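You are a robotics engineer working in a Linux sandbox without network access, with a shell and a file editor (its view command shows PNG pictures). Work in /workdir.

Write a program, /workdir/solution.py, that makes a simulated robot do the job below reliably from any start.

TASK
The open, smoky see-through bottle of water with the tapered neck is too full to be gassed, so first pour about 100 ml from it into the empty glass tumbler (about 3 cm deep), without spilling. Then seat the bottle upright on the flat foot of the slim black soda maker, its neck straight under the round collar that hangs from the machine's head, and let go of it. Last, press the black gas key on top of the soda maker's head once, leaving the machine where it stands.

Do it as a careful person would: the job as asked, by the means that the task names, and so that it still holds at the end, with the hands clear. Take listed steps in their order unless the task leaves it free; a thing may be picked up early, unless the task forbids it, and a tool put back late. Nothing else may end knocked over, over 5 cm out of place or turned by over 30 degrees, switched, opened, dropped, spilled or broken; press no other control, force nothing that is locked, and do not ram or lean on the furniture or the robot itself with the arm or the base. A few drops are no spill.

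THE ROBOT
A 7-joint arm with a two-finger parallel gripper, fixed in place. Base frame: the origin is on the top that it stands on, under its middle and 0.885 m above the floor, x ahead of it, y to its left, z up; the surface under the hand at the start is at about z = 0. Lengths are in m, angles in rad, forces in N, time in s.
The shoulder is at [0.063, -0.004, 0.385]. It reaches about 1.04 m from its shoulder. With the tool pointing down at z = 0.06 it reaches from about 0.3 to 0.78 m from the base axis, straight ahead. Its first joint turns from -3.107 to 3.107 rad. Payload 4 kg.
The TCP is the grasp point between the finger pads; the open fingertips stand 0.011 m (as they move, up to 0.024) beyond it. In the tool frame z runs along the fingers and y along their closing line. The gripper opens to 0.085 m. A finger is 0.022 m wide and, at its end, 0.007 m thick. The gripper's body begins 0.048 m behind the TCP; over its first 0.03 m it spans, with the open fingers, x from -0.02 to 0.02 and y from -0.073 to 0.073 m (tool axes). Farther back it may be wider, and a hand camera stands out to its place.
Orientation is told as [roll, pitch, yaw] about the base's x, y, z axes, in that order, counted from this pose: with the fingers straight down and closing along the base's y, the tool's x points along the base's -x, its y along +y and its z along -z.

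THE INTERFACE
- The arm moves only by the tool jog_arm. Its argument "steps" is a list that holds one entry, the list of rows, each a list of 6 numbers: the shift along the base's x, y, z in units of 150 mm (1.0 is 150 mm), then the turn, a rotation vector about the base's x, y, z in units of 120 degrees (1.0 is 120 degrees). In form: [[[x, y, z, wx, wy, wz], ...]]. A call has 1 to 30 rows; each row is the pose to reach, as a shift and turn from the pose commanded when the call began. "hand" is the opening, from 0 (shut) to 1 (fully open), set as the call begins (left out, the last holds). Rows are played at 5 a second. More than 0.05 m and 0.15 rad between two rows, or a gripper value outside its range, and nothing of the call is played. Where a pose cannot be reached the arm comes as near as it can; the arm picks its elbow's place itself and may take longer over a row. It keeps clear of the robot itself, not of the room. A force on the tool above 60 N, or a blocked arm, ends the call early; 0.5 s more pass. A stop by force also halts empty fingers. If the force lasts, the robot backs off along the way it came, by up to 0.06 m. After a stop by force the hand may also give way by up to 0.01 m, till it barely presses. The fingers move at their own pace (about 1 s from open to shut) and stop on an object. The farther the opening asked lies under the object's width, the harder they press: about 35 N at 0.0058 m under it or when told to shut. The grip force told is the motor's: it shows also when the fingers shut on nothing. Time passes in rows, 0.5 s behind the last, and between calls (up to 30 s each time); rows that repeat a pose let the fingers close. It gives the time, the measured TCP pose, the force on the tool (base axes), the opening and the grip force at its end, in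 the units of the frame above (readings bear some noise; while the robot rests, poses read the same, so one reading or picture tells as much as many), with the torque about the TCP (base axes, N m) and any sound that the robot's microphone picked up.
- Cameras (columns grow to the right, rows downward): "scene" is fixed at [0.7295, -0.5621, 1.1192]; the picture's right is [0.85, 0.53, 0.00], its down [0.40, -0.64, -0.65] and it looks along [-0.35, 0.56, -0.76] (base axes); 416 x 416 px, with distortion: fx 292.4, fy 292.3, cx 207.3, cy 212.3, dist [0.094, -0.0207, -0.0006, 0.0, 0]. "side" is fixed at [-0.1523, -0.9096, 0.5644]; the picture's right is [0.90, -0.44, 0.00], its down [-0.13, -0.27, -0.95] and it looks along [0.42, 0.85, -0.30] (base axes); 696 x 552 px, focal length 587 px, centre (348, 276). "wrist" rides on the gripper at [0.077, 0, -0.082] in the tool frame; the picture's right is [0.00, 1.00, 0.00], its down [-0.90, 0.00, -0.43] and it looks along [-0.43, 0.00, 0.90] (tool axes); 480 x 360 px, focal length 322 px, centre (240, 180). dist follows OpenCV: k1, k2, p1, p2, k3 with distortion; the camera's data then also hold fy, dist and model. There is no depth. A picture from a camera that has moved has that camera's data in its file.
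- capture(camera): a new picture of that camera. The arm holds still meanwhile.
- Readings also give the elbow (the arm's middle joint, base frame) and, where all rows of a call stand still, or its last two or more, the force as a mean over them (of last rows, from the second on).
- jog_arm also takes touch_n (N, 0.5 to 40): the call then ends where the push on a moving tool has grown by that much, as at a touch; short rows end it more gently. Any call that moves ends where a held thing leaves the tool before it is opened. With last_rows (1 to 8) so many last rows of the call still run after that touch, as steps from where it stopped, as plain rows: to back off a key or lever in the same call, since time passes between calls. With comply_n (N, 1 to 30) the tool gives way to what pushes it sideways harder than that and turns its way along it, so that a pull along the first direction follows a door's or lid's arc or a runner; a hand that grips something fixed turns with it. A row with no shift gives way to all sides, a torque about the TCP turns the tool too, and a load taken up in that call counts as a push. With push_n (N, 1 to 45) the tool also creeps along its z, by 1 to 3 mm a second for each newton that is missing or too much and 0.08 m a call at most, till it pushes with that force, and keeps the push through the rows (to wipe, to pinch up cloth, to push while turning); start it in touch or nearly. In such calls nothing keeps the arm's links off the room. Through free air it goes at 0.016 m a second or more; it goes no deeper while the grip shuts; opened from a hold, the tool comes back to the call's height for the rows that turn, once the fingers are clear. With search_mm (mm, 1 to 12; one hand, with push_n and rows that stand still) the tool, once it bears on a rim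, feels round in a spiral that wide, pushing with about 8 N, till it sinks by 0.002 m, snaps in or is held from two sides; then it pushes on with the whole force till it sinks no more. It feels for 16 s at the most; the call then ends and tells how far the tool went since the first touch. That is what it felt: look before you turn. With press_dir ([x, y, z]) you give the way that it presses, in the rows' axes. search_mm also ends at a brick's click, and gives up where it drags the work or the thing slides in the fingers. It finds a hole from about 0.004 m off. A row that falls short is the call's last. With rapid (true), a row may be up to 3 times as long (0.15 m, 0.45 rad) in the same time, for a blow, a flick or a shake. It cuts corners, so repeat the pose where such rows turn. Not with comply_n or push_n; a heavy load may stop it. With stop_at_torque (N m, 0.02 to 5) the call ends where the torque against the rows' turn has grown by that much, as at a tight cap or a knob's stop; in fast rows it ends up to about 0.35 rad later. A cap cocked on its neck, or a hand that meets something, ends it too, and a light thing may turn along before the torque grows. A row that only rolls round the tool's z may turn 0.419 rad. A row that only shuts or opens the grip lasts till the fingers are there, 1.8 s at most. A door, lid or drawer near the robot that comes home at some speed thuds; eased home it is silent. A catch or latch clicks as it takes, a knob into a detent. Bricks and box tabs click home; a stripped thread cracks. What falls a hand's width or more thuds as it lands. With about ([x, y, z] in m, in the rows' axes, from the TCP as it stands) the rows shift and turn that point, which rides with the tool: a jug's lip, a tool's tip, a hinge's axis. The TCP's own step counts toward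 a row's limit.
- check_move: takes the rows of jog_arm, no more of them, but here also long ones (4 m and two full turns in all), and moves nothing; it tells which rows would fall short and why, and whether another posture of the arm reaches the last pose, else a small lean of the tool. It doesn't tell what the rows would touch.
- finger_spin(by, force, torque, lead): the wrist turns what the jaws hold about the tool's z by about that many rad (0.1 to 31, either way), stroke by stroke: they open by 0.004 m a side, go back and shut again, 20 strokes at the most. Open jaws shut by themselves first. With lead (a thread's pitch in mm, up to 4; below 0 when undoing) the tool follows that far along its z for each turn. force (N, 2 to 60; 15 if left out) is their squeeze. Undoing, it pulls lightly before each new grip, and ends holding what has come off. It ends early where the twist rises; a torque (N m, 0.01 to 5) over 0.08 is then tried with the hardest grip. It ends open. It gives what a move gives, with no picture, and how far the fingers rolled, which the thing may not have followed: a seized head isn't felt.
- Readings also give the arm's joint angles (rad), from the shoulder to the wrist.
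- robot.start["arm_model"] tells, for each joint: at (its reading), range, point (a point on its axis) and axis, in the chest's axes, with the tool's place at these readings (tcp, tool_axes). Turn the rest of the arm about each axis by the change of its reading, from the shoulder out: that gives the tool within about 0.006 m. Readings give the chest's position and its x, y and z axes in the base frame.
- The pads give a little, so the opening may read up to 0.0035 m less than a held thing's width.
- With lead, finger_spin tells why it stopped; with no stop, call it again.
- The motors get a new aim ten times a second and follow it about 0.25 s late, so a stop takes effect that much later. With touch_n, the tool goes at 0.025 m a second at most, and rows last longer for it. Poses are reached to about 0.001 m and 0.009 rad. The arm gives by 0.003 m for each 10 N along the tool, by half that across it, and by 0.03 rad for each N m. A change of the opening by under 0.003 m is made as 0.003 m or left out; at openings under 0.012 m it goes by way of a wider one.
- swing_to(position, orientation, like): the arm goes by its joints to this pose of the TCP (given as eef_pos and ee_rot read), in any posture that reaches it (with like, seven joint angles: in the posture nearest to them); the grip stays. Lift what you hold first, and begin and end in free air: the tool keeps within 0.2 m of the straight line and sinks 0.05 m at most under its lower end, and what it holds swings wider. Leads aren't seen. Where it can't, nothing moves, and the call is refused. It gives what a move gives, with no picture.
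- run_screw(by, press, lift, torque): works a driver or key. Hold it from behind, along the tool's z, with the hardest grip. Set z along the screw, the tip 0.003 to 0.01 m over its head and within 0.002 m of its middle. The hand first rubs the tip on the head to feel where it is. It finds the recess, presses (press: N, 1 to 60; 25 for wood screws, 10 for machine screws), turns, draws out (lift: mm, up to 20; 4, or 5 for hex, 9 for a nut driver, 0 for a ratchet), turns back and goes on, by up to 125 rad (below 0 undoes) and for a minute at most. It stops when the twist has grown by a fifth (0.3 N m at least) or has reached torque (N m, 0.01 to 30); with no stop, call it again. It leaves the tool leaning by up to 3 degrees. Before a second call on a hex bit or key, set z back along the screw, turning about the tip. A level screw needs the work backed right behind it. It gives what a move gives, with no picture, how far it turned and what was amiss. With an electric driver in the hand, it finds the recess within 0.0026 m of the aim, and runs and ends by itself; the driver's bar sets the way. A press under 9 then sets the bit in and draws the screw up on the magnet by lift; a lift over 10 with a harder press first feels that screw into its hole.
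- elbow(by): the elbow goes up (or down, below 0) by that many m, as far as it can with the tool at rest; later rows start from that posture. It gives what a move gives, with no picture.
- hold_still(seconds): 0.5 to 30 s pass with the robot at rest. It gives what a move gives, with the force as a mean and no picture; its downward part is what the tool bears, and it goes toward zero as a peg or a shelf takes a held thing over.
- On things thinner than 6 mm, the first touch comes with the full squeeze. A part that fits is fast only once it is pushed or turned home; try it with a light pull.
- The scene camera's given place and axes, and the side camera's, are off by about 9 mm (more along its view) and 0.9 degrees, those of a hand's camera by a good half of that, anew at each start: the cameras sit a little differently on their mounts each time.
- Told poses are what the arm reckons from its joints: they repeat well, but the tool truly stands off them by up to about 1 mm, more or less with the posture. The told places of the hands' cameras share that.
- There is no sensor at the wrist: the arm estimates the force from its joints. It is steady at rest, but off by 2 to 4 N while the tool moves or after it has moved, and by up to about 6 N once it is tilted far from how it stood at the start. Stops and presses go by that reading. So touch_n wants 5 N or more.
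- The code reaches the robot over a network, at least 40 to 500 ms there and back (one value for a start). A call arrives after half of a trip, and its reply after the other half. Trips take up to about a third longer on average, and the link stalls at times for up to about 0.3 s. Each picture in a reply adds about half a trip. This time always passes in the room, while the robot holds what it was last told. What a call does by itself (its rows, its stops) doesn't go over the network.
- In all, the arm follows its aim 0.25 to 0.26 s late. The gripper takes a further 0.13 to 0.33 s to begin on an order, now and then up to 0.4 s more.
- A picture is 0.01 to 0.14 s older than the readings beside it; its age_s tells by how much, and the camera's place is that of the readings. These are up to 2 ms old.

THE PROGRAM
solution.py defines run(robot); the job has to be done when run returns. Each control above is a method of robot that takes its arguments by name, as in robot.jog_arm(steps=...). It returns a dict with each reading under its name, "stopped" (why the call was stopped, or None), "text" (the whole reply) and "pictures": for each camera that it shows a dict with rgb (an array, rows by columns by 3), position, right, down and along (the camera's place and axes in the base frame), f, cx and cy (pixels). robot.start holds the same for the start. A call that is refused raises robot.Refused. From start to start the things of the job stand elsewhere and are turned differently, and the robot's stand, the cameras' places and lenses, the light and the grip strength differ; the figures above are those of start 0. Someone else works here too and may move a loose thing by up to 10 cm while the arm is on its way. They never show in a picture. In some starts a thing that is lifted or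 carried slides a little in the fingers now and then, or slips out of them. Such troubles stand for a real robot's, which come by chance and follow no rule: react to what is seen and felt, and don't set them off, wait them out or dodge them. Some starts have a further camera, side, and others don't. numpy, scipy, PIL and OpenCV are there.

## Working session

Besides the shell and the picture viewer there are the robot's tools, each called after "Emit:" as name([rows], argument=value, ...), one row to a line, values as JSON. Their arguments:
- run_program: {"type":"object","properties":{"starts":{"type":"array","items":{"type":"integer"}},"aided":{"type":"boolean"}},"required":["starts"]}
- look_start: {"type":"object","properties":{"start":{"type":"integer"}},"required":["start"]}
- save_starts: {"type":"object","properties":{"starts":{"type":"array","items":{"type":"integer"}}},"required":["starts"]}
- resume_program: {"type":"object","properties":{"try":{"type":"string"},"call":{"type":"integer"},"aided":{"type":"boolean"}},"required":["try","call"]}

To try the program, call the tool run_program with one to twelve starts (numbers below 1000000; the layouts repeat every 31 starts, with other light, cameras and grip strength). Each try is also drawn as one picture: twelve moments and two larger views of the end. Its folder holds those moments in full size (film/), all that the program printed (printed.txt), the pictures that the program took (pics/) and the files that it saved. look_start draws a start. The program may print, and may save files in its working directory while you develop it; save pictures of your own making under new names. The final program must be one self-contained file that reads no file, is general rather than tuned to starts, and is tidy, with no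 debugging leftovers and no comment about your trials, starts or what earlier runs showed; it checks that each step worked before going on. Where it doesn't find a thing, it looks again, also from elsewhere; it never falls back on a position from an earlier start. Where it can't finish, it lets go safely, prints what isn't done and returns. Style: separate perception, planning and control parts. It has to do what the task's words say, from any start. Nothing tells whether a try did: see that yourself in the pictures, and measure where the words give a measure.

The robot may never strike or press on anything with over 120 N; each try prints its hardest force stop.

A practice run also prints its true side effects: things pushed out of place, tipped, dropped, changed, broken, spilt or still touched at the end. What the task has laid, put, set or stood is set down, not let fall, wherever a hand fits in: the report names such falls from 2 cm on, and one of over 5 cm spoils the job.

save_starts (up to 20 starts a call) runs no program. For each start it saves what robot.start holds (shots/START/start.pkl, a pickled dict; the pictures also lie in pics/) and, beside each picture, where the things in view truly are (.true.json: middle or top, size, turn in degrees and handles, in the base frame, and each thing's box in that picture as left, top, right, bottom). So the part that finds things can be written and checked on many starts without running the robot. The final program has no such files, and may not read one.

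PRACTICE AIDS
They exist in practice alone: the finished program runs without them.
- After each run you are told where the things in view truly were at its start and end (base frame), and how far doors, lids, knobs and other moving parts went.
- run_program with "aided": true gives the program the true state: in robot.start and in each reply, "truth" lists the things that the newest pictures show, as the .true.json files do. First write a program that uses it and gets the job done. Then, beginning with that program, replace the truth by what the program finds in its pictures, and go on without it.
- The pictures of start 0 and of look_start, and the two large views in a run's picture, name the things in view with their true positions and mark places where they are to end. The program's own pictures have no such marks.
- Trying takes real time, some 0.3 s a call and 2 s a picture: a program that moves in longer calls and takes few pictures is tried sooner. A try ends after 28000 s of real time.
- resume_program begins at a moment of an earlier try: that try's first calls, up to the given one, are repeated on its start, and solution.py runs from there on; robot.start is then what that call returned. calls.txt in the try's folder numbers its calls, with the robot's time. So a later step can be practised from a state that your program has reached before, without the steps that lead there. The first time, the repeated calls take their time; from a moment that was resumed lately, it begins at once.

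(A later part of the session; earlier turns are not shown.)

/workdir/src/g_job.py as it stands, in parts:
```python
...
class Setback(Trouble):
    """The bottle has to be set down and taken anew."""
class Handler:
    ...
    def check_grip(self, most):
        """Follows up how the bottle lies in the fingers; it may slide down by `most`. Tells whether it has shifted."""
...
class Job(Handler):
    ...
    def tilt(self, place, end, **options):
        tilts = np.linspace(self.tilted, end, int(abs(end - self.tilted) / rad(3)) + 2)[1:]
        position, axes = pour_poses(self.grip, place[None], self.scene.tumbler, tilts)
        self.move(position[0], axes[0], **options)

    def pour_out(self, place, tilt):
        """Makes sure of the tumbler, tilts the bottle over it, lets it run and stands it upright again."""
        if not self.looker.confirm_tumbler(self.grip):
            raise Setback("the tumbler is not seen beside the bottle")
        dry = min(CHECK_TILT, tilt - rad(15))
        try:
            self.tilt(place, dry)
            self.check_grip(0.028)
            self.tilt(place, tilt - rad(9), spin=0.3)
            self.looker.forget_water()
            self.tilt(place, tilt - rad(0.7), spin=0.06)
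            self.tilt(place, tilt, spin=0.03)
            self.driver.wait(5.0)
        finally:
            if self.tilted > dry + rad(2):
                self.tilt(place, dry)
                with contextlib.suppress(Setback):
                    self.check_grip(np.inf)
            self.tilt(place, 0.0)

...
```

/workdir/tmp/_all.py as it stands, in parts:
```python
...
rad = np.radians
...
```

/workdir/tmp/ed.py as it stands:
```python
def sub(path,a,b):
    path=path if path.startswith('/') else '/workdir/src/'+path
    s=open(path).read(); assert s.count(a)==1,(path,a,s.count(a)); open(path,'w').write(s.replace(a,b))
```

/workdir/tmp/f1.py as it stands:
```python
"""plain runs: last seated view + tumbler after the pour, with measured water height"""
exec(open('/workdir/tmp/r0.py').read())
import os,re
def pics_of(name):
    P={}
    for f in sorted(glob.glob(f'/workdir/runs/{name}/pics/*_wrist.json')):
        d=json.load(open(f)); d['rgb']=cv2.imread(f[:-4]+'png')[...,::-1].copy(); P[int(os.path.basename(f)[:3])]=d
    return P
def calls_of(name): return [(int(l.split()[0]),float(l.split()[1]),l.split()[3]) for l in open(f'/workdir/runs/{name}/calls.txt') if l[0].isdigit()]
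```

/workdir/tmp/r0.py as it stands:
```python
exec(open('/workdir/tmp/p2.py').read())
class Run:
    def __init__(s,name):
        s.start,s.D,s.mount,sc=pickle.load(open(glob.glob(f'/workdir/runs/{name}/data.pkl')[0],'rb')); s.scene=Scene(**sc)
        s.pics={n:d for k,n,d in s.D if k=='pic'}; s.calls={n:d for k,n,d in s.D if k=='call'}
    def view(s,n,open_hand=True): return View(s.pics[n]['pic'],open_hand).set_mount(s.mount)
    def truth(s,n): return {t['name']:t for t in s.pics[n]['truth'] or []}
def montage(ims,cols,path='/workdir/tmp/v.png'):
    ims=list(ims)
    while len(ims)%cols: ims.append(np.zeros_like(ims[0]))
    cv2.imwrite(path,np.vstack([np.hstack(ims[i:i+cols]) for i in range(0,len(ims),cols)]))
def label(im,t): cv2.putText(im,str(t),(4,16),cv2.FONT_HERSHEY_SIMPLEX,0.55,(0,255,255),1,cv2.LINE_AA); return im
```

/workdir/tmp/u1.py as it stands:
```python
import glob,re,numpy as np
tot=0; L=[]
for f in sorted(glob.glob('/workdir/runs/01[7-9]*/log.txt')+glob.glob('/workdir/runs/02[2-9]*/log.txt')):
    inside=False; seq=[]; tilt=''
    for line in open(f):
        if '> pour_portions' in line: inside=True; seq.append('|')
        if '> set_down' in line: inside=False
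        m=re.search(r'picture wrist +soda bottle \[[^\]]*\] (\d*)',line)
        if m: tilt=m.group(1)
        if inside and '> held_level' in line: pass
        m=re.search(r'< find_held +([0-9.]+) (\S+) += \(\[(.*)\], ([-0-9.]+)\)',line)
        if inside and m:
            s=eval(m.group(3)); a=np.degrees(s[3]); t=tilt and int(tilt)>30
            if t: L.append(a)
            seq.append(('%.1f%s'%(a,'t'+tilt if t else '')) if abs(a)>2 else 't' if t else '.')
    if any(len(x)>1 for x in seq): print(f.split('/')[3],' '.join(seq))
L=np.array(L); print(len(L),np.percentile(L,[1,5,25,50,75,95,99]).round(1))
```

```bash
cd /workdir && python tmp/u1.py; grep -n "pour_portions" -A90 runs/028_start28/log.txt | cut -c1-210 | head -150; grep -n "def find_held" -B3 -A45 src/c_see2.py
```

```text
017_start49 | . t t . . t -2.4t56 -2.3 . .
018_start69 | . t t . . -2.1t55 -2.4t55 -4.4 . . t t . .
019_start67 | . t -4.8t55 -2.5 -2.2 -2.6t56 -2.5t56 -2.3 -2.1 -2.4t55 -2.7t55 . .
022_start103 | . t -2.5t57 . . t t . .
022_start54 | . t t . . t -2.9t54 -6.6 . .
023_start85 | . t t . -2.2 t t . .
024_start116 | . t t . . t t -2.4 -2.7
024_start117 | . t t . -2.3 t t . .
024_start93 | -2.2 t t . . t -2.1t56 . .
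028_start28 | . t t . . -5.8t52 t . .
158 [-3.7 -2.4 -1.1 -0.7 -0.2  0.6  0.9]
173: 137.1      > pour_portions  [0.1217, 0.3169, 0.015, -2.9322] 
174- 137.1          . #61 picture wrist  soda bottle [0.121, 0.318, 0.126]  tumbler [0.007, 0.354, 0.046] 
175- 137.1          < find_held  0.0830 None  = ([0.0012, 0.0003, 0.0005, -0.0006, -0.0005], 0.6831) cpu 1.6
176- 137.1          < water_level  sides=(180) = 0.1175 cpu 0.0
177- 137.1        < held_level  Grip(0.0830 13.0 0.0030)  = 0.1175 cpu 1.6
178- 137.1        > pour_out  [0.1217, 0.3169, 0.015, -2.9322] 1.4473 
179- 137.1            . #62 picture wrist  soda bottle [0.121, 0.318, 0.126]  tumbler [0.007, 0.354, 0.046] 
180- 137.1            < rim_shows  [0.0076, 0.354] [0.1215, 0.3178, 0.015] <(3, 3)>  = True cpu 0.0
181- 137.1          < confirm_tumbler  Grip(0.0830 13.0 0.0030)  = True cpu 0.0
182- 137.1          > tilt  [0.1217, 0.3169, 0.015, -2.9322] 0.9774 
183- 146.7            . #63 rows 18  tcp [0.1238, 0.3181, 0.095] F [-0.8, -1.0, -4.7] op 0.0728  gf 34 
184- 146.7              . #64 picture wrist  soda bottle [0.1, 0.324, 0.107] 56 tumbler [0.007, 0.354, 0.046] 
185- 146.7              < find_held  0.0830 None  = ([0.0007, 0.0007, -0.0004, -0.0134, -0.0015], 0.7085) cpu 1.6
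186- 146.7              < rim_missing  [0.0076, 0.354] [0.1876, 0.2959, 0.0466] <(3, 3)>  = False cpu 0.0
187- 146.7            < held_shift  Grip(0.0830 13.0 0.0030)  = [0.0007, 0.0007, -0.0004, -0.0134, -0.0015] cpu 1.6
188- 146.7          < check_grip  0.0280  = False cpu 1.6
189- 146.7          > tilt  [0.1217, 0.3169, 0.015, -2.9322] 1.2902 spin=0.3000
190- 151.1            . #65 rows 9  tcp [0.1368, 0.3131, 0.1091] F [-1.6, -0.4, -4.8] op 0.0724  gf 34 
191- 151.1          > tilt  [0.1217, 0.3169, 0.015, -2.9322] 1.4351 spin=0.0600
192- 155.7            . #66 rows 19  tcp [0.1373, 0.3135, 0.1221] F [0.3, -1.3, -6.6] op 0.0724  gf 33 
193- 155.7          > tilt  [0.1217, 0.3169, 0.015, -2.9322] 1.4473 spin=0.0300
194- 157.4            . #67 rows 5  tcp [0.1381, 0.3133, 0.1233] F [-0.4, -1.2, -5.9] op 0.0724  gf 34 
195- 163.1          . #68  {'seconds': 5.0} tcp [0.138, 0.3132, 0.1232] F [-0.3, -1.3, -5.7] op 0.0724  gf 33 
196- 163.1          > tilt  [0.1217, 0.3169, 0.015, -2.9322] 0.9774 
197- 165.7            . #69 rows 9  tcp [0.1243, 0.3178, 0.0948] F [0.2, -1.2, -4.6] op 0.0724  gf 34 
198- 165.7              . #70 picture wrist  soda bottle [0.1, 0.323, 0.107] 56 tumbler [0.007, 0.354, 0.046] 
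199- 165.7              < find_held  0.0830 None  = ([0.0014, 0.0007, -0.0002, -0.0148, 0.0024], 0.6893) cpu 1.4
200- 165.7              < rim_missing  [0.0076, 0.354] [0.188, 0.2955, 0.0464] <(3, 3)>  = False cpu 0.0
201- 165.7            < held_shift  Grip(0.0830 13.0 0.0030)  = [0.0014, 0.0007, -0.0002, -0.0148, 0.0024] cpu 1.5
202- 165.7          < check_grip  inf  = False cpu 1.5
203- 165.7          > tilt  [0.1217, 0.3169, 0.015, -2.9322] 0.0000 
204- 171.8            . #71 rows 18  tcp [0.1243, 0.3175, 0.098] F [0.7, 1.0, -3.6] op 0.0724  gf 33 
205- 172.8        . #72 rows 1  tcp [0.1243, 0.3171, 0.0981] F [-1.1, 1.4, -4.2] op 0.0724  gf 33 
206- 172.8            . #73 picture wrist  soda bottle [0.121, 0.316, 0.126]  tumbler [0.007, 0.354, 0.046] 
207- 172.8            < find_held  0.0830 None  = ([0.0013, 0.0007, 0.001, -0.0077, -0.0005], 0.6773) cpu 1.4
208- 172.8            < rim_missing  [0.0076, 0.354] [0.1209, 0.3165, 0.0151] <(3, 3)>  = False cpu 0.0
209- 172.8          < held_shift  Grip(0.0830 13.0 0.0030)  = [0.0013, 0.0007, 0.001, -0.0077, -0.0005] cpu 1.4
210- 172.8        < check_grip  0.0280  = False cpu 1.4
211- 172.8          . #74 picture wrist  soda bottle [0.121, 0.316, 0.126]  tumbler [0.007, 0.354, 0.046] 
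212- 172.8          < find_held  0.0830 None  = ([0.001, 0.0005, 0.0006, -0.006, 0.003], 0.6900) cpu 1.5
213- 172.8          < water_level  sides=(180) = 0.0993 cpu 0.0
214- 172.8        < held_level  Grip(0.0830 13.0 0.0030)  = 0.0993 cpu 1.5
215- 172.8        > pour_out  [0.1217, 0.3169, 0.015, -2.9322] 1.4649 
216- 172.8            . #75 picture wrist  soda bottle [0.121, 0.316, 0.126]  tumbler [0.007, 0.354, 0.046] 
217- 172.8            < rim_shows  [0.0076, 0.354] [0.1209, 0.3165, 0.0151] <(3, 3)>  = True cpu 0.0
218- 172.8          < confirm_tumbler  Grip(0.0830 13.0 0.0030)  = True cpu 0.0
219- 172.8          > tilt  [0.1217, 0.3169, 0.015, -2.9322] 0.9774 
220- 181.1            . #76 rows 18  tcp [0.1248, 0.3179, 0.0951] F [-0.4, -1.3, -5.8] op 0.0728  gf 34 
221- 181.1              . #77 picture wrist  soda bottle [0.103, 0.324, 0.108] 52 tumbler [0.007, 0.354, 0.046] 
222- 181.1              < find_held  0.0830 None  = ([0.002, 0.001, -0.0019, -0.1018, 0.0012], 0.6126) cpu 1.4
223- 181.1              < rim_missing  [0.0076, 0.354] [0.1885, 0.2954, 0.0467] <(3, 3)>  = False cpu 0.0
224- 181.1            < held_shift  Grip(0.0830 13.0 0.0030)  = [0.002, 0.001, -0.0019, -0.1018, 0.0012] cpu 1.5
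225- 181.1          < check_grip  0.0280  = True cpu 1.5
226- 181.1          > tilt  [0.1217, 0.3169, 0.015, -2.9322] 1.3078 spin=0.3000
227- 185.9            . #78 rows 12  tcp [0.1362, 0.3137, 0.1109] F [-1.7, 0.0, -6.1] op 0.0728  gf 34 
228- 185.9          > tilt  [0.1217, 0.3169, 0.015, -2.9322] 1.4526 spin=0.0600
229- 190.7            . #79 rows 20  tcp [0.138, 0.313, 0.1232] F [-0.3, -1.5, -4.6] op 0.0728  gf 34 
230- 190.7          > tilt  [0.1217, 0.3169, 0.015, -2.9322] 1.4649 spin=0.0300
231- 192.4            . #80 rows 5  tcp [0.1374, 0.3133, 0.124] F [0.5, -1.5, -4.8] op 0.0728  gf 34 
232- 198.1          . #81  {'seconds': 5.0} tcp [0.1374, 0.3133, 0.1242] F [0.4, -1.5, -4.3] op 0.0728  gf 33 
233- 198.1          > tilt  [0.1217, 0.3169, 0.015, -2.9322] 0.9774 
234- 200.7            . #82 rows 9  tcp [0.124, 0.3175, 0.0955] F [0.1, -1.4, -3.9] op 0.0728  gf 33 
235- 200.7              . #83 picture wrist  soda bottle [0.101, 0.322, 0.106] 57 tumbler [0.007, 0.354, 0.046] 
236- 200.7              < find_held  0.0830 None  = ([0.0015, 0.0005, -0.0026, 0.0096, 0.0004], 0.6615) cpu 1.2
237- 200.7              < rim_missing  [0.0076, 0.354] [0.1873, 0.2955, 0.0465] <(3, 3)>  = False cpu 0.0
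238- 200.7            < held_shift  Grip(0.0830 18.8 0.0030)  = [0.0015, 0.0005, -0.0026, 0.0096, 0.0004] cpu 1.2
239- 200.7          < check_grip  inf  = True cpu 1.2
240- 200.7          > tilt  [0.1217, 0.3169, 0.015, -2.9322] 0.0000 
241- 206.3            . #84 rows 17  tcp [0.125, 0.318, 0.1003] F [-1.0, -1.3, -1.5] op 0.0728  gf 33 
242- 207.2        . #85 rows 1  tcp [0.1247, 0.3181, 0.1002] F [-0.7, 0.0, -1.0] op 0.0728  gf 33 
243- 207.2            . #86 picture wrist  soda bottle [0.12, 0.317, 0.126] 1 tumbler [0.007, 0.354, 0.046] 
244- 207.2            < find_held  0.0856 None  = ([0.0013, 0.0005, 0.0015, 0.0133, 0.0062], 0.6517) cpu 1.5
245- 207.2            < rim_missing  [0.0076, 0.354] [0.1218, 0.3175, 0.0146] <(3, 3)>  = False cpu 0.0
246- 207.2          < held_shift  Grip(0.0856 18.8 0.0030)  = [0.0013, 0.0005, 0.0015, 0.0133, 0.0062] cpu 1.5
247- 207.2        < check_grip  0.0280  = False cpu 1.5
248- 207.2          . #87 picture wrist  soda bottle [0.12, 0.317, 0.126] 1 tumbler [0.007, 0.354, 0.046] 
249- 207.2          < find_held  0.0856 None  = ([0.0011, 0.0009, 0.0016, 0.0181, -0.0003], 0.6616) cpu 1.3
250- 207.2          < water_level  sides=(180) = 0.0824 cpu 0.0
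251- 207.2        < held_level  Grip(0.0856 18.8 0.0030)  = 0.0824 cpu 1.3
252- 207.2      > set_down  
253- 207.2        > lower  
254- 211.9          . #88 rows 4 {'touch_n': 8.0} tcp [0.1245, 0.3173, 0.0908] F [-1.0, -1.3, -2.8] op 0.0728  gf 33 
255- 214.2          . #89 rows 14 {'touch_n': 6.0} tcp [0.1249, 0.3176, 0.0867] F [0.3, -2.3, -1.7] op 0.0728 STOP stopped in row 7: the force on the tool changed by as much as was asked; the commanded pos gf 3
256- 215.5        . #90 rows 1 {'hand': 1.0} tcp [0.125, 0.3177, 0.0868] F [0.1, -1.6, 1.1] op 0.0852  gf 0 
257- 219.1        . #91 rows 14  tcp [0.2329, 0.3403, 0.1327] F [-1.1, 0.1, 0.0] op 0.0852  gf 0 
258- 219.1        > open_hand  
259- 219.1      > look_ahead  
260- 219.1        . #92 picture wrist  soda bottle [0.122, 0.317, 0.111]  tumbler [0.007, 0.354, 0.046] 
261- 219.1            < fit_outline bottle_outline [0.122, 0.3172] reaches=(3, 2) = ([0.1224, 0.3174], 0.7879) cpu 0.0
262- 219.1          < find_standing  [0.1219, 0.3169]  = [0.1224, 0.3174] cpu 0.4
263- 219.1          < water_level   = 0.0847 cpu 0.0
109-                           np.ones(outward.shape[:2], bool)))
110-
111-
112:def find_held(view, height, level):
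113-    """How the bottle has shifted (ahead, left, up, lean ahead, lean left) at the TCP, and the score of that.
114-
115-    The view's frame is that of the bottle as it is thought to be held. For a tilted bottle the level is None.
116-    """
117-    def scores(shifts, sigma):
118-        axes = turn(np.c_[-shifts[:, 4], shifts[:, 3], np.zeros(len(shifts))])
119-        bases, back = shifts[:, :3] + height * (UP - axes[:, :, 2]), axes.transpose(0, 2, 1)
120-        points, normals, used = glass_outline(((view.eye - bases)[:, None] @ axes)[:, 0])
121-        score = glass_scores(view, (points @ back + bases[:, None], normals @ back, used), sigma)
122-        if level is not None:
123-            surface = bases + level * axes[:, :, 2]
124-            score += 0.03 * shore_scores(view, surface, surface[:, 2], sigma, sides=(FAR,))
125-        unmoved = np.exp(-0.5 * ((shifts / [0.003, 0.002, 0.002, 0.03, 0.01]) ** 2).sum(1))
126-        return score + 0.04 * unmoved - 0.02 * ((shifts / [0.015, 0.001, 0.03, 0.12, 0.01]) ** 2).sum(1)
127-
128-    shifts = itertools.product(np.arange(-0.018, 0.0241, 0.003), [0.0], np.arange(-0.039, 0.0091, 0.0015),
129-                               np.arange(-0.4, 0.401, 0.02), [0.0])
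130-    return best_guess(scores, np.array(list(shifts)), [0.001, 0.0005, 0.001, 0.012, 0.005], (3.0, 2.0, 1.2, 1.2))
131-
132-
133-def water_level(sightings, sides=(NEAR, FAR)):
134-    """The water's level from views of the upright bottle, each with the bottle's place; None if unclear."""
135-    levels = np.arange(0.045, 0.19, 0.00025)
136-    scores = np.mean([shore_scores(view, np.tile(xy, (len(levels), 1)), levels, 1.0, sides)
137-                      for view, xy in sightings], 0)
138-    scores = ndimage.gaussian_filter1d(scores, 1.5)
139-    peak = np.maximum(scores - 0.8 * scores.max(), 0)
140-    if scores.max() < 5.5 or np.ptp(levels[peak > 0]) > 0.016:
141-        return None
142-    return np.average(levels, weights=peak)
143-
144-
145-def behind_bottle(eye, points, base, axes):
146-    """Which of the points are seen through a bottle with that base and axes."""
147-    x, y, z = ((eye + np.linspace(0, 1, 60)[:, None, None] * (points - eye) - base) @ axes).T
148-    return ((np.hypot(x, y) < bottle_radius(z) + 0.0015) & (z < BOTTLE_HEIGHT)).any(1)
149-
150-
151-def rim_contrasts(view, place, half_width):
152-    """How dark a line each point of the tumbler's outline makes, for each place up to 0.007 m off this one."""
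153-    places = place + np.array(list(itertools.product(np.arange(-0.007, 0.0071, 0.001), repeat=2)))
154-    points, normals, _ = tumbler_outline(places, view.eye)
155-    along, light = np.cross(UP, unit(points - points.mean(1, keepdims=True))), np.log(view.grey)
156-    inside, *line, outside = (np.mean([sample(light, view.project(points + across * normals + step * along))
157-                                       for step in (-0.002, 0.0, 0.002)], 0)
```

```bash
cd /workdir && cat > tmp/e9.py <<'EOF'
exec(open('/workdir/tmp/ed.py').read())
sub('g_job.py','''            self.check_grip(0.028)
            self.tilt(place, tilt - rad(9), spin=0.3)
''','''            self.check_grip(0.028)
            if self.grip.pitch != self.meant_grip.pitch:
                raise Setback("the bottle has turned in the fingers, so its tilt is not known well enough")
            self.tilt(place, tilt - rad(9), spin=0.3)
''')
EOF
python tmp/e9.py && grep -n "def shifted" -A3 src/d_plan.py && python build.py tmp/log.py && sed -n 145,179p src/c_see2.py && cat src/e_motion.py
```

```text
282:    def shifted(self, shift):
283-        return Grip(self.height - shift[2], np.clip(self.pitch - shift[3], rad(8), rad(30)), self.ahead + shift[0])
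284-
285-    def space(self, arm, scene, *served):
def behind_bottle(eye, points, base, axes):
    """Which of the points are seen through a bottle with that base and axes."""
    x, y, z = ((eye + np.linspace(0, 1, 60)[:, None, None] * (points - eye) - base) @ axes).T
    return ((np.hypot(x, y) < bottle_radius(z) + 0.0015) & (z < BOTTLE_HEIGHT)).any(1)


def rim_contrasts(view, place, half_width):
    """How dark a line each point of the tumbler's outline makes, for each place up to 0.007 m off this one."""
    places = place + np.array(list(itertools.product(np.arange(-0.007, 0.0071, 0.001), repeat=2)))
    points, normals, _ = tumbler_outline(places, view.eye)
    along, light = np.cross(UP, unit(points - points.mean(1, keepdims=True))), np.log(view.grey)
    inside, *line, outside = (np.mean([sample(light, view.project(points + across * normals + step * along))
                                       for step in (-0.002, 0.0, 0.002)], 0)
                              for across in (-half_width, -0.0005, 0.0, 0.0005, half_width))
    return np.minimum(inside, outside) - np.min(line, 0)


def rim_missing(view, place, solids, base, axes):
    """Whether the tumbler's rim should show at its place, beside a bottle with that base and axes, but doesn't."""
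    points, _, used = (part[0] for part in tumbler_outline(place[None], view.eye))
    used &= view.shows(points, solids) & ~behind_bottle(view.eye, points, base, axes)
    if used.sum() < 8:
        return False
    score = np.clip(rim_contrasts(view, place, 0.003)[:, used] / 0.2, 0, 1).mean(1).max()
    return score < np.interp(used.sum(), [8, 24], [0.75, 0.55])


def rim_shows(view, place, base, axes):
    """Whether the tumbler's rim does show at its place, beside a bottle with that base and axes or through it."""
    points, _, plain = (part[0] for part in tumbler_outline(place[None], view.eye))
    weights = view.shows(points) * np.where(plain, 1.0, 0.4)
    expected = np.where(behind_bottle(view.eye, points, base, axes), 0.04, 0.25)
    return (np.clip(rim_contrasts(view, place, 0.002) / expected, 0, 1) @ weights).max() > 0.5 * (weights.sum() + 4)


# ---------------------------------------------------------------------------
# Control: single motions
# ---------------------------------------------------------------------------

class Driver:
    """Sends motions to the robot and keeps its newest readings."""

    def __init__(self, robot):
        self.robot, self.arm, self.reading = robot, Arm(robot.start), robot.start
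        self.clicks = 0

    @property
    def q(self):
        return np.array(self.reading["joint angles"])

    @property
    def tcp(self):
        return np.array(self.reading["eef_pos"])

    @property
    def axes(self):
        return Rotation.from_euler("xyz", self.reading["ee_rot"]).as_matrix() @ TOOL_DOWN

    @property
    def opening(self):
        return self.reading["opening"]

    def _call(self, control, **arguments):
        try:
            self.reading = control(**arguments)
        except self.robot.Refused as refusal:
            raise Trouble(f"the robot refused a motion ({refusal})") from None
        self.clicks += "click" in str(self.reading.get("heard"))
        return self.reading["stopped"] or ("out of reach" if "out of reach" in self.reading["text"] else None)

    def swing(self, route):
        for q in swing_stops(self.arm, route):
            tcp, tool = (part[0] for part in self.arm.forward(q)[:2])
            with warnings.catch_warnings():
                warnings.simplefilter("ignore")
                angles = Rotation.from_matrix(tool @ TOOL_DOWN).as_euler("xyz")
            try:
                stop = self._call(self.robot.swing_to, position=tcp.tolist(), orientation=angles.tolist(),
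                                  like=q.tolist())
            except Trouble:
                stop = self.glide(*self.arm.forward(joint_line(self.q, q)[1:])[:2])
            if stop:
                raise Trouble(f"a swing was stopped ({stop})")

    def play(self, position, axes, **options):
        """Plays poses as the rows of one call. Returns why the robot stopped early, or None."""
        rows = np.hstack([(position - self.tcp) / 0.15, rotvec_of(axes @ self.axes.T) / rad(120)])
        return self._call(self.robot.jog_arm, steps=[rows.tolist()], **options)

    def glide(self, position, axes, speed=0.12, spin=0.45, **options):
        """Moves on through the poses, easing in and out. Returns why the robot stopped early, or None."""
        position = np.vstack([self.tcp, position])
        turns = Rotation.from_matrix(np.concatenate([self.axes[None], np.reshape(axes, (-1, 3, 3))]))
        times = np.r_[0, np.cumsum(1e-6 + np.maximum(np.linalg.norm(np.diff(position, axis=0), axis=1) / speed,
                                                     (turns[1:] * turns[:-1].inv()).magnitude() / spin))]
        ends = np.linspace(0, times[-1], int(times[-1] / 3.7) + 2)
        for begin, end in zip(ends, ends[1:]):
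            rows = int((end - begin) * np.pi / 2 / 0.2) + 1
            at = np.minimum(begin + (end - begin) * np.sin(np.pi / 2 * np.arange(1, rows + 1) / rows) ** 2, end)
            stop = self.play(np.column_stack([np.interp(at, times, axis) for axis in position.T]),
                             Slerp(times, turns)(at).as_matrix(), **options)
            if stop:
                return stop
        return None

    def set_opening(self, width):
        self._call(self.robot.jog_arm, steps=[[[0.0] * 6]], hand=float(np.clip(width / FULL_OPENING, 0, 1)))

    def wait(self, seconds):
        self._call(self.robot.hold_still, seconds=seconds)

    def picture(self, camera="wrist"):
        return self.robot.capture(camera=camera)["pictures"][camera]
```

Emit:
run_program(starts=[28,67,69,54], aided=true)

```text
start 28: the program ran to its end; ended at 409 s after 182 calls; force stops 0; side effects: none; picture: runs/030_start28/film.png
truly, at the start (base frame, m): soda bottle middle [0.492, 0.441, 0.111], turned 90.0 degrees; tumbler middle [0.007, 0.354, 0.046], turned 125.0 degrees; soda maker stand top [0.556, 0.61, 0.016], turned -45.0 degrees; soda maker gas key middle [0.574, 0.628, 0.34], slid to -0.0 (shut 0.0, open 0.004)
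truly, at the end (base frame, m): soda bottle middle [0.557, 0.612, 0.127], turned 48.0 degrees; tumbler middle [0.007, 0.354, 0.046], turned 125.0 degrees; ice maker lid middle [0.427, 0.754, 0.407], turned to -0.0 degrees (shut 0.0, open 100.0); soda maker bottle collar middle [0.557, 0.61, 0.269], slid to 0.0 (shut 0.0, open 0.03); coffee canister lid middle [0.638, 0.536, 0.21], turned 135.0 degrees; soda maker middle [0.591, 0.64, 0.19], turned -45.0 degrees; ice maker ice key middle [0.244, 0.866, 0.416], slid to -0.0 (shut 0.0, open 0.004); coffee canister middle [0.638, 0.536, 0.1], turned 135.0 degrees; ice maker middle [0.371, 0.81, 0.205], turned 45.0 degrees
truly, parts that move: soda maker gas key slides from 0 (shut) to 4 (open) mm: -0 at the start, -0 to 4 on the way, -0 at the end; ice maker lid turns from 0 (shut) to 100 (open) degrees: -0 at the start, -0 to -0 on the way, -0 at the end; soda maker bottle collar slides from 0 (shut) to 30 (open) mm: 0 at the start, 0 to 0 on the way, 0 at the end; ice maker ice key slides from 0 (shut) to 4 (open) mm: -0 at the start, -0 to -0 on the way, -0 at the end

start 67: the program ran to its end; ended at 479 s after 223 calls; force stops 0; side effects: none; picture: runs/030_start67/film.png
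truly, at the start (base frame, m): soda bottle middle [0.516, -0.02, 0.111], turned -29.0 degrees; tumbler middle [0.272, 0.287, 0.046], turned -51.0 degrees; soda maker stand top [0.775, 0.038, 0.016], turned -90.0 degrees; soda maker gas key middle [0.8, 0.038, 0.34], slid to -0.0 (shut 0.0, open 0.004)
truly, at the end (base frame, m): soda bottle middle [0.774, 0.039, 0.127], turned -94.0 degrees; tumbler middle [0.272, 0.287, 0.046], turned -51.0 degrees; ice maker lid middle [0.785, 0.232, 0.407], turned to -0.0 degrees (shut 0.0, open 100.0); soda maker bottle collar middle [0.775, 0.038, 0.269], slid to 0.0 (shut 0.0, open 0.03); coffee canister lid middle [0.78, -0.072, 0.21], turned 90.0 degrees; soda maker middle [0.82, 0.035, 0.19], turned -90.0 degrees; ice maker ice key middle [0.735, 0.44, 0.416], slid to -0.0 (shut 0.0, open 0.004)
truly, parts that move: soda maker gas key slides from 0 (shut) to 4 (open) mm: -0 at the start, -0 to 4 on the way, -0 at the end; coffee machine lid turns from 0 (shut) to 100 (open) degrees: -0 at the start, -0 to -0 on the way, -0 at the end; ice maker ice key slides from 0 (shut) to 4 (open) mm: -0 at the start, -0 to -0 on the way, -0 at the end; ice maker lid turns from 0 (shut) to 100 (open) degrees: -0 at the start, -0 to -0 on the way, -0 at the end; soda maker bottle collar slides from 0 (shut) to 30 (open) mm: 0 at the start, 0 to 0 on the way, 0 at the end

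start 69: the program ran to its end; ended at 369 s after 180 calls; force stops 0; side effects: none; picture: runs/030_start69/film.png
truly, at the start (base frame, m): soda bottle middle [0.148, 0.391, 0.111], turned 165.0 degrees; tumbler middle [0.206, 0.255, 0.046], turned 65.0 degrees; soda maker stand top [0.486, 0.54, 0.016], turned -45.0 degrees; soda maker gas key middle [0.503, 0.557, 0.34], slid to -0.0 (shut 0.0, open 0.004); ice maker lid middle [0.356, 0.684, 0.407], turned to -0.0 degrees (shut 0.0, open 100.0); soda maker bottle collar middle [0.486, 0.54, 0.269], slid to 0.0 (shut 0.0, open 0.03)
truly, at the end (base frame, m): soda bottle middle [0.488, 0.54, 0.127], turned 76.0 degrees; tumbler middle [0.206, 0.255, 0.046], turned 65.0 degrees; soda maker gas key middle [0.503, 0.557, 0.34], slid to -0.0 (shut 0.0, open 0.004); ice maker lid middle [0.356, 0.684, 0.407], turned to -0.0 degrees (shut 0.0, open 100.0); soda maker bottle collar middle [0.486, 0.54, 0.269], slid to 0.0 (shut 0.0, open 0.03); coffee canister lid middle [0.567, 0.465, 0.21], turned 135.0 degrees; soda maker middle [0.52, 0.569, 0.19], turned -45.0 degrees; ice maker ice key middle [0.173, 0.795, 0.416], slid to -0.0 (shut 0.0, open 0.004)
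truly, parts that move: soda maker gas key slides from 0 (shut) to 4 (open) mm: -0 at the start, -0 to 4 on the way, -0 at the end; ice maker lid turns from 0 (shut) to 100 (open) degrees: -0 at the start, -0 to -0 on the way, -0 at the end; soda maker bottle collar slides from 0 (shut) to 30 (open) mm: 0 at the start, 0 to 0 on the way, 0 at the end; ice maker ice key slides from 0 (shut) to 4 (open) mm: -0 at the start, -0 to -0 on the way, -0 at the end

start 54: the program ran to its end; ended at 403 s after 193 calls; force stops 0; side effects: none; picture: runs/030_start54/film.png
truly, at the start (base frame, m): soda bottle middle [0.602, -0.158, 0.111], turned 33.0 degrees; tumbler middle [0.191, -0.171, 0.046], turned -128.0 degrees; soda maker stand top [0.775, -0.062, 0.016], turned -90.0 degrees; soda maker gas key middle [0.8, -0.062, 0.34], slid to -0.0 (shut 0.0, open 0.004); ice maker lid middle [0.785, 0.132, 0.407], turned to -0.0 degrees (shut 0.0, open 100.0)
truly, at the end (base frame, m): soda bottle middle [0.777, -0.063, 0.127], turned -4.0 degrees; tumbler middle [0.191, -0.171, 0.046], turned -128.0 degrees; soda maker stand top [0.775, -0.062, 0.016], turned -90.0 degrees; soda maker gas key middle [0.8, -0.062, 0.34], slid to -0.0 (shut 0.0, open 0.004); ice maker lid middle [0.785, 0.132, 0.407], turned to -0.0 degrees (shut 0.0, open 100.0); soda maker bottle collar middle [0.775, -0.062, 0.269], slid to 0.0 (shut 0.0, open 0.03); coffee canister lid middle [0.78, -0.172, 0.21], turned 90.0 degrees; soda maker middle [0.82, -0.065, 0.19], turned -90.0 degrees; ice maker ice key middle [0.735, 0.34, 0.416], slid to -0.0 (shut 0.0, open 0.004)
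truly, parts that move: soda maker gas key slides from 0 (shut) to 4 (open) mm: -0 at the start, -0 to 4 on the way, -0 at the end; ice maker lid turns from 0 (shut) to 100 (open) degrees: -0 at the start, -0 to -0 on the way, -0 at the end; coffee machine lid turns from 0 (shut) to 100 (open) degrees: -0 at the start, -0 to -0 on the way, -0 at the end; ice maker ice key slides from 0 (shut) to 4 (open) mm: -0 at the start, -0 to -0 on the way, -0 at the end; soda maker bottle collar slides from 0 (shut) to 30 (open) mm: 0 at the start, 0 to 0 on the way, 0 at the end
```

```bash
cd /workdir && python tmp/B.py '030*'
```

```text
== 030_start28  end  408.9 
    156.2  #68 shift [2.6 2.7] -2.1deg 0.51 ERR [1.7 0.5 3.7] 2deg
    162.9  #71 shift [ 0.  -2.9] -6.1deg 0.63 
   levels [0.118, 0.0911] poured [110] in hand [[1], [76, 114]] grasps 4 swings 26 bottle err max 1.7 held min 0.52 seat off 2.2 maker err 1.5
== 030_start54  end  403.3 
     71.6  #33 shift [  1.2 -13.7] -1.7deg 0.90 
     83.7  #39 shift [ 0.3 -6.5] -2.3deg 0.94 
    83.7 ! check_grip Setback the bottle slid in the fingers
    173.2  #84 shift [ -0.4 -16.4] -2.3deg 0.81 
    173.2 ! check_grip Setback the bottle slid in the fingers
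   levels [0.1179, 0.0922] poured [105] in hand [[72, 104]] grasps 5 swings 32 bottle err max 3.0 held min 0.58 seat off 2.2 maker err 1.4
== 030_start67  end  478.9 
     66.8  #29 shift [ -0.3 -14.8] -0.1deg 0.94 
     69.9  #31 shift [  0.4 -13. ] 0.4deg 0.86 
    69.9 ! check_grip Setback the bottle slid in the fingers
    157.1  #73 shift [ -0.4 -16.3] -0.4deg 0.90 
    157.1 ! check_grip Setback the bottle slid in the fingers
    204.0  #94 shift [ 0.4 -3.3] -4.0deg 0.60 
    210.2  #97 shift [ 0.3 -6.2] -4.9deg 0.56 
    210.2 ! check_grip Setback the bottle slid in the fingers
    234.0  #110 shift [  2.4 -15.6] 0.1deg 0.87 
    234.0 ! check_grip Setback the bottle slid in the fingers
    414.6  #194 shift [-0.5 -3.7] -1.2deg 0.90 
   levels [0.1178, 0.0989, 0.0925] poured [77, 103] in hand [[], [4, 8, 25]] grasps 7 swings 28 bottle err max 2.0 held min 0.56 seat off 1.4 maker err 1.7
== 030_start69  end  369.0 
     73.1  #34 shift [  9.4 -16.9] -1.7deg 0.96 
    73.1 ! check_grip Setback the bottle slid in the fingers
 172.2        < held_level  Grip(0.0830 13.0 0.0030)  = None cpu 1.2
    286.4  #138 shift [  0.6 -14.7] 3.3deg 0.90 ERR [-2.2 -0.6  1.2] 3deg
    294.0  #142 shift [ 2.6 -0.8] -0.2deg 0.94 
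   levels [0.1181, 0.0933] poured [101] in hand [[30]] grasps 5 swings 27 bottle err max 2.3 held min 0.55 seat off 2.0 maker err 1.5
```

```bash
cd /workdir && python tmp/f3.py 027_start642041:0.215,-0.318 027_start268772:0.36,-0.029 027_start762789:0.14,0.276 027_start817042:0.029,0.267 027_start710651:0.206,0.255 027_start864102:0.02,0.372 027_start760874:0.24,0.266 027_start671626:0.34,-0.012 027_start547720:0.192,0.194
```

```text
027_start642041 portions 2 ''
027_start268772 portions 2 ''
027_start762789 portions 2 ''
027_start817042 portions 2 ''
027_start710651 portions 2 ''
027_start864102 portions 2 ''
027_start760874 portions 2 ''
027_start671626 portions 2 ''
027_start547720 portions 2 ''
```

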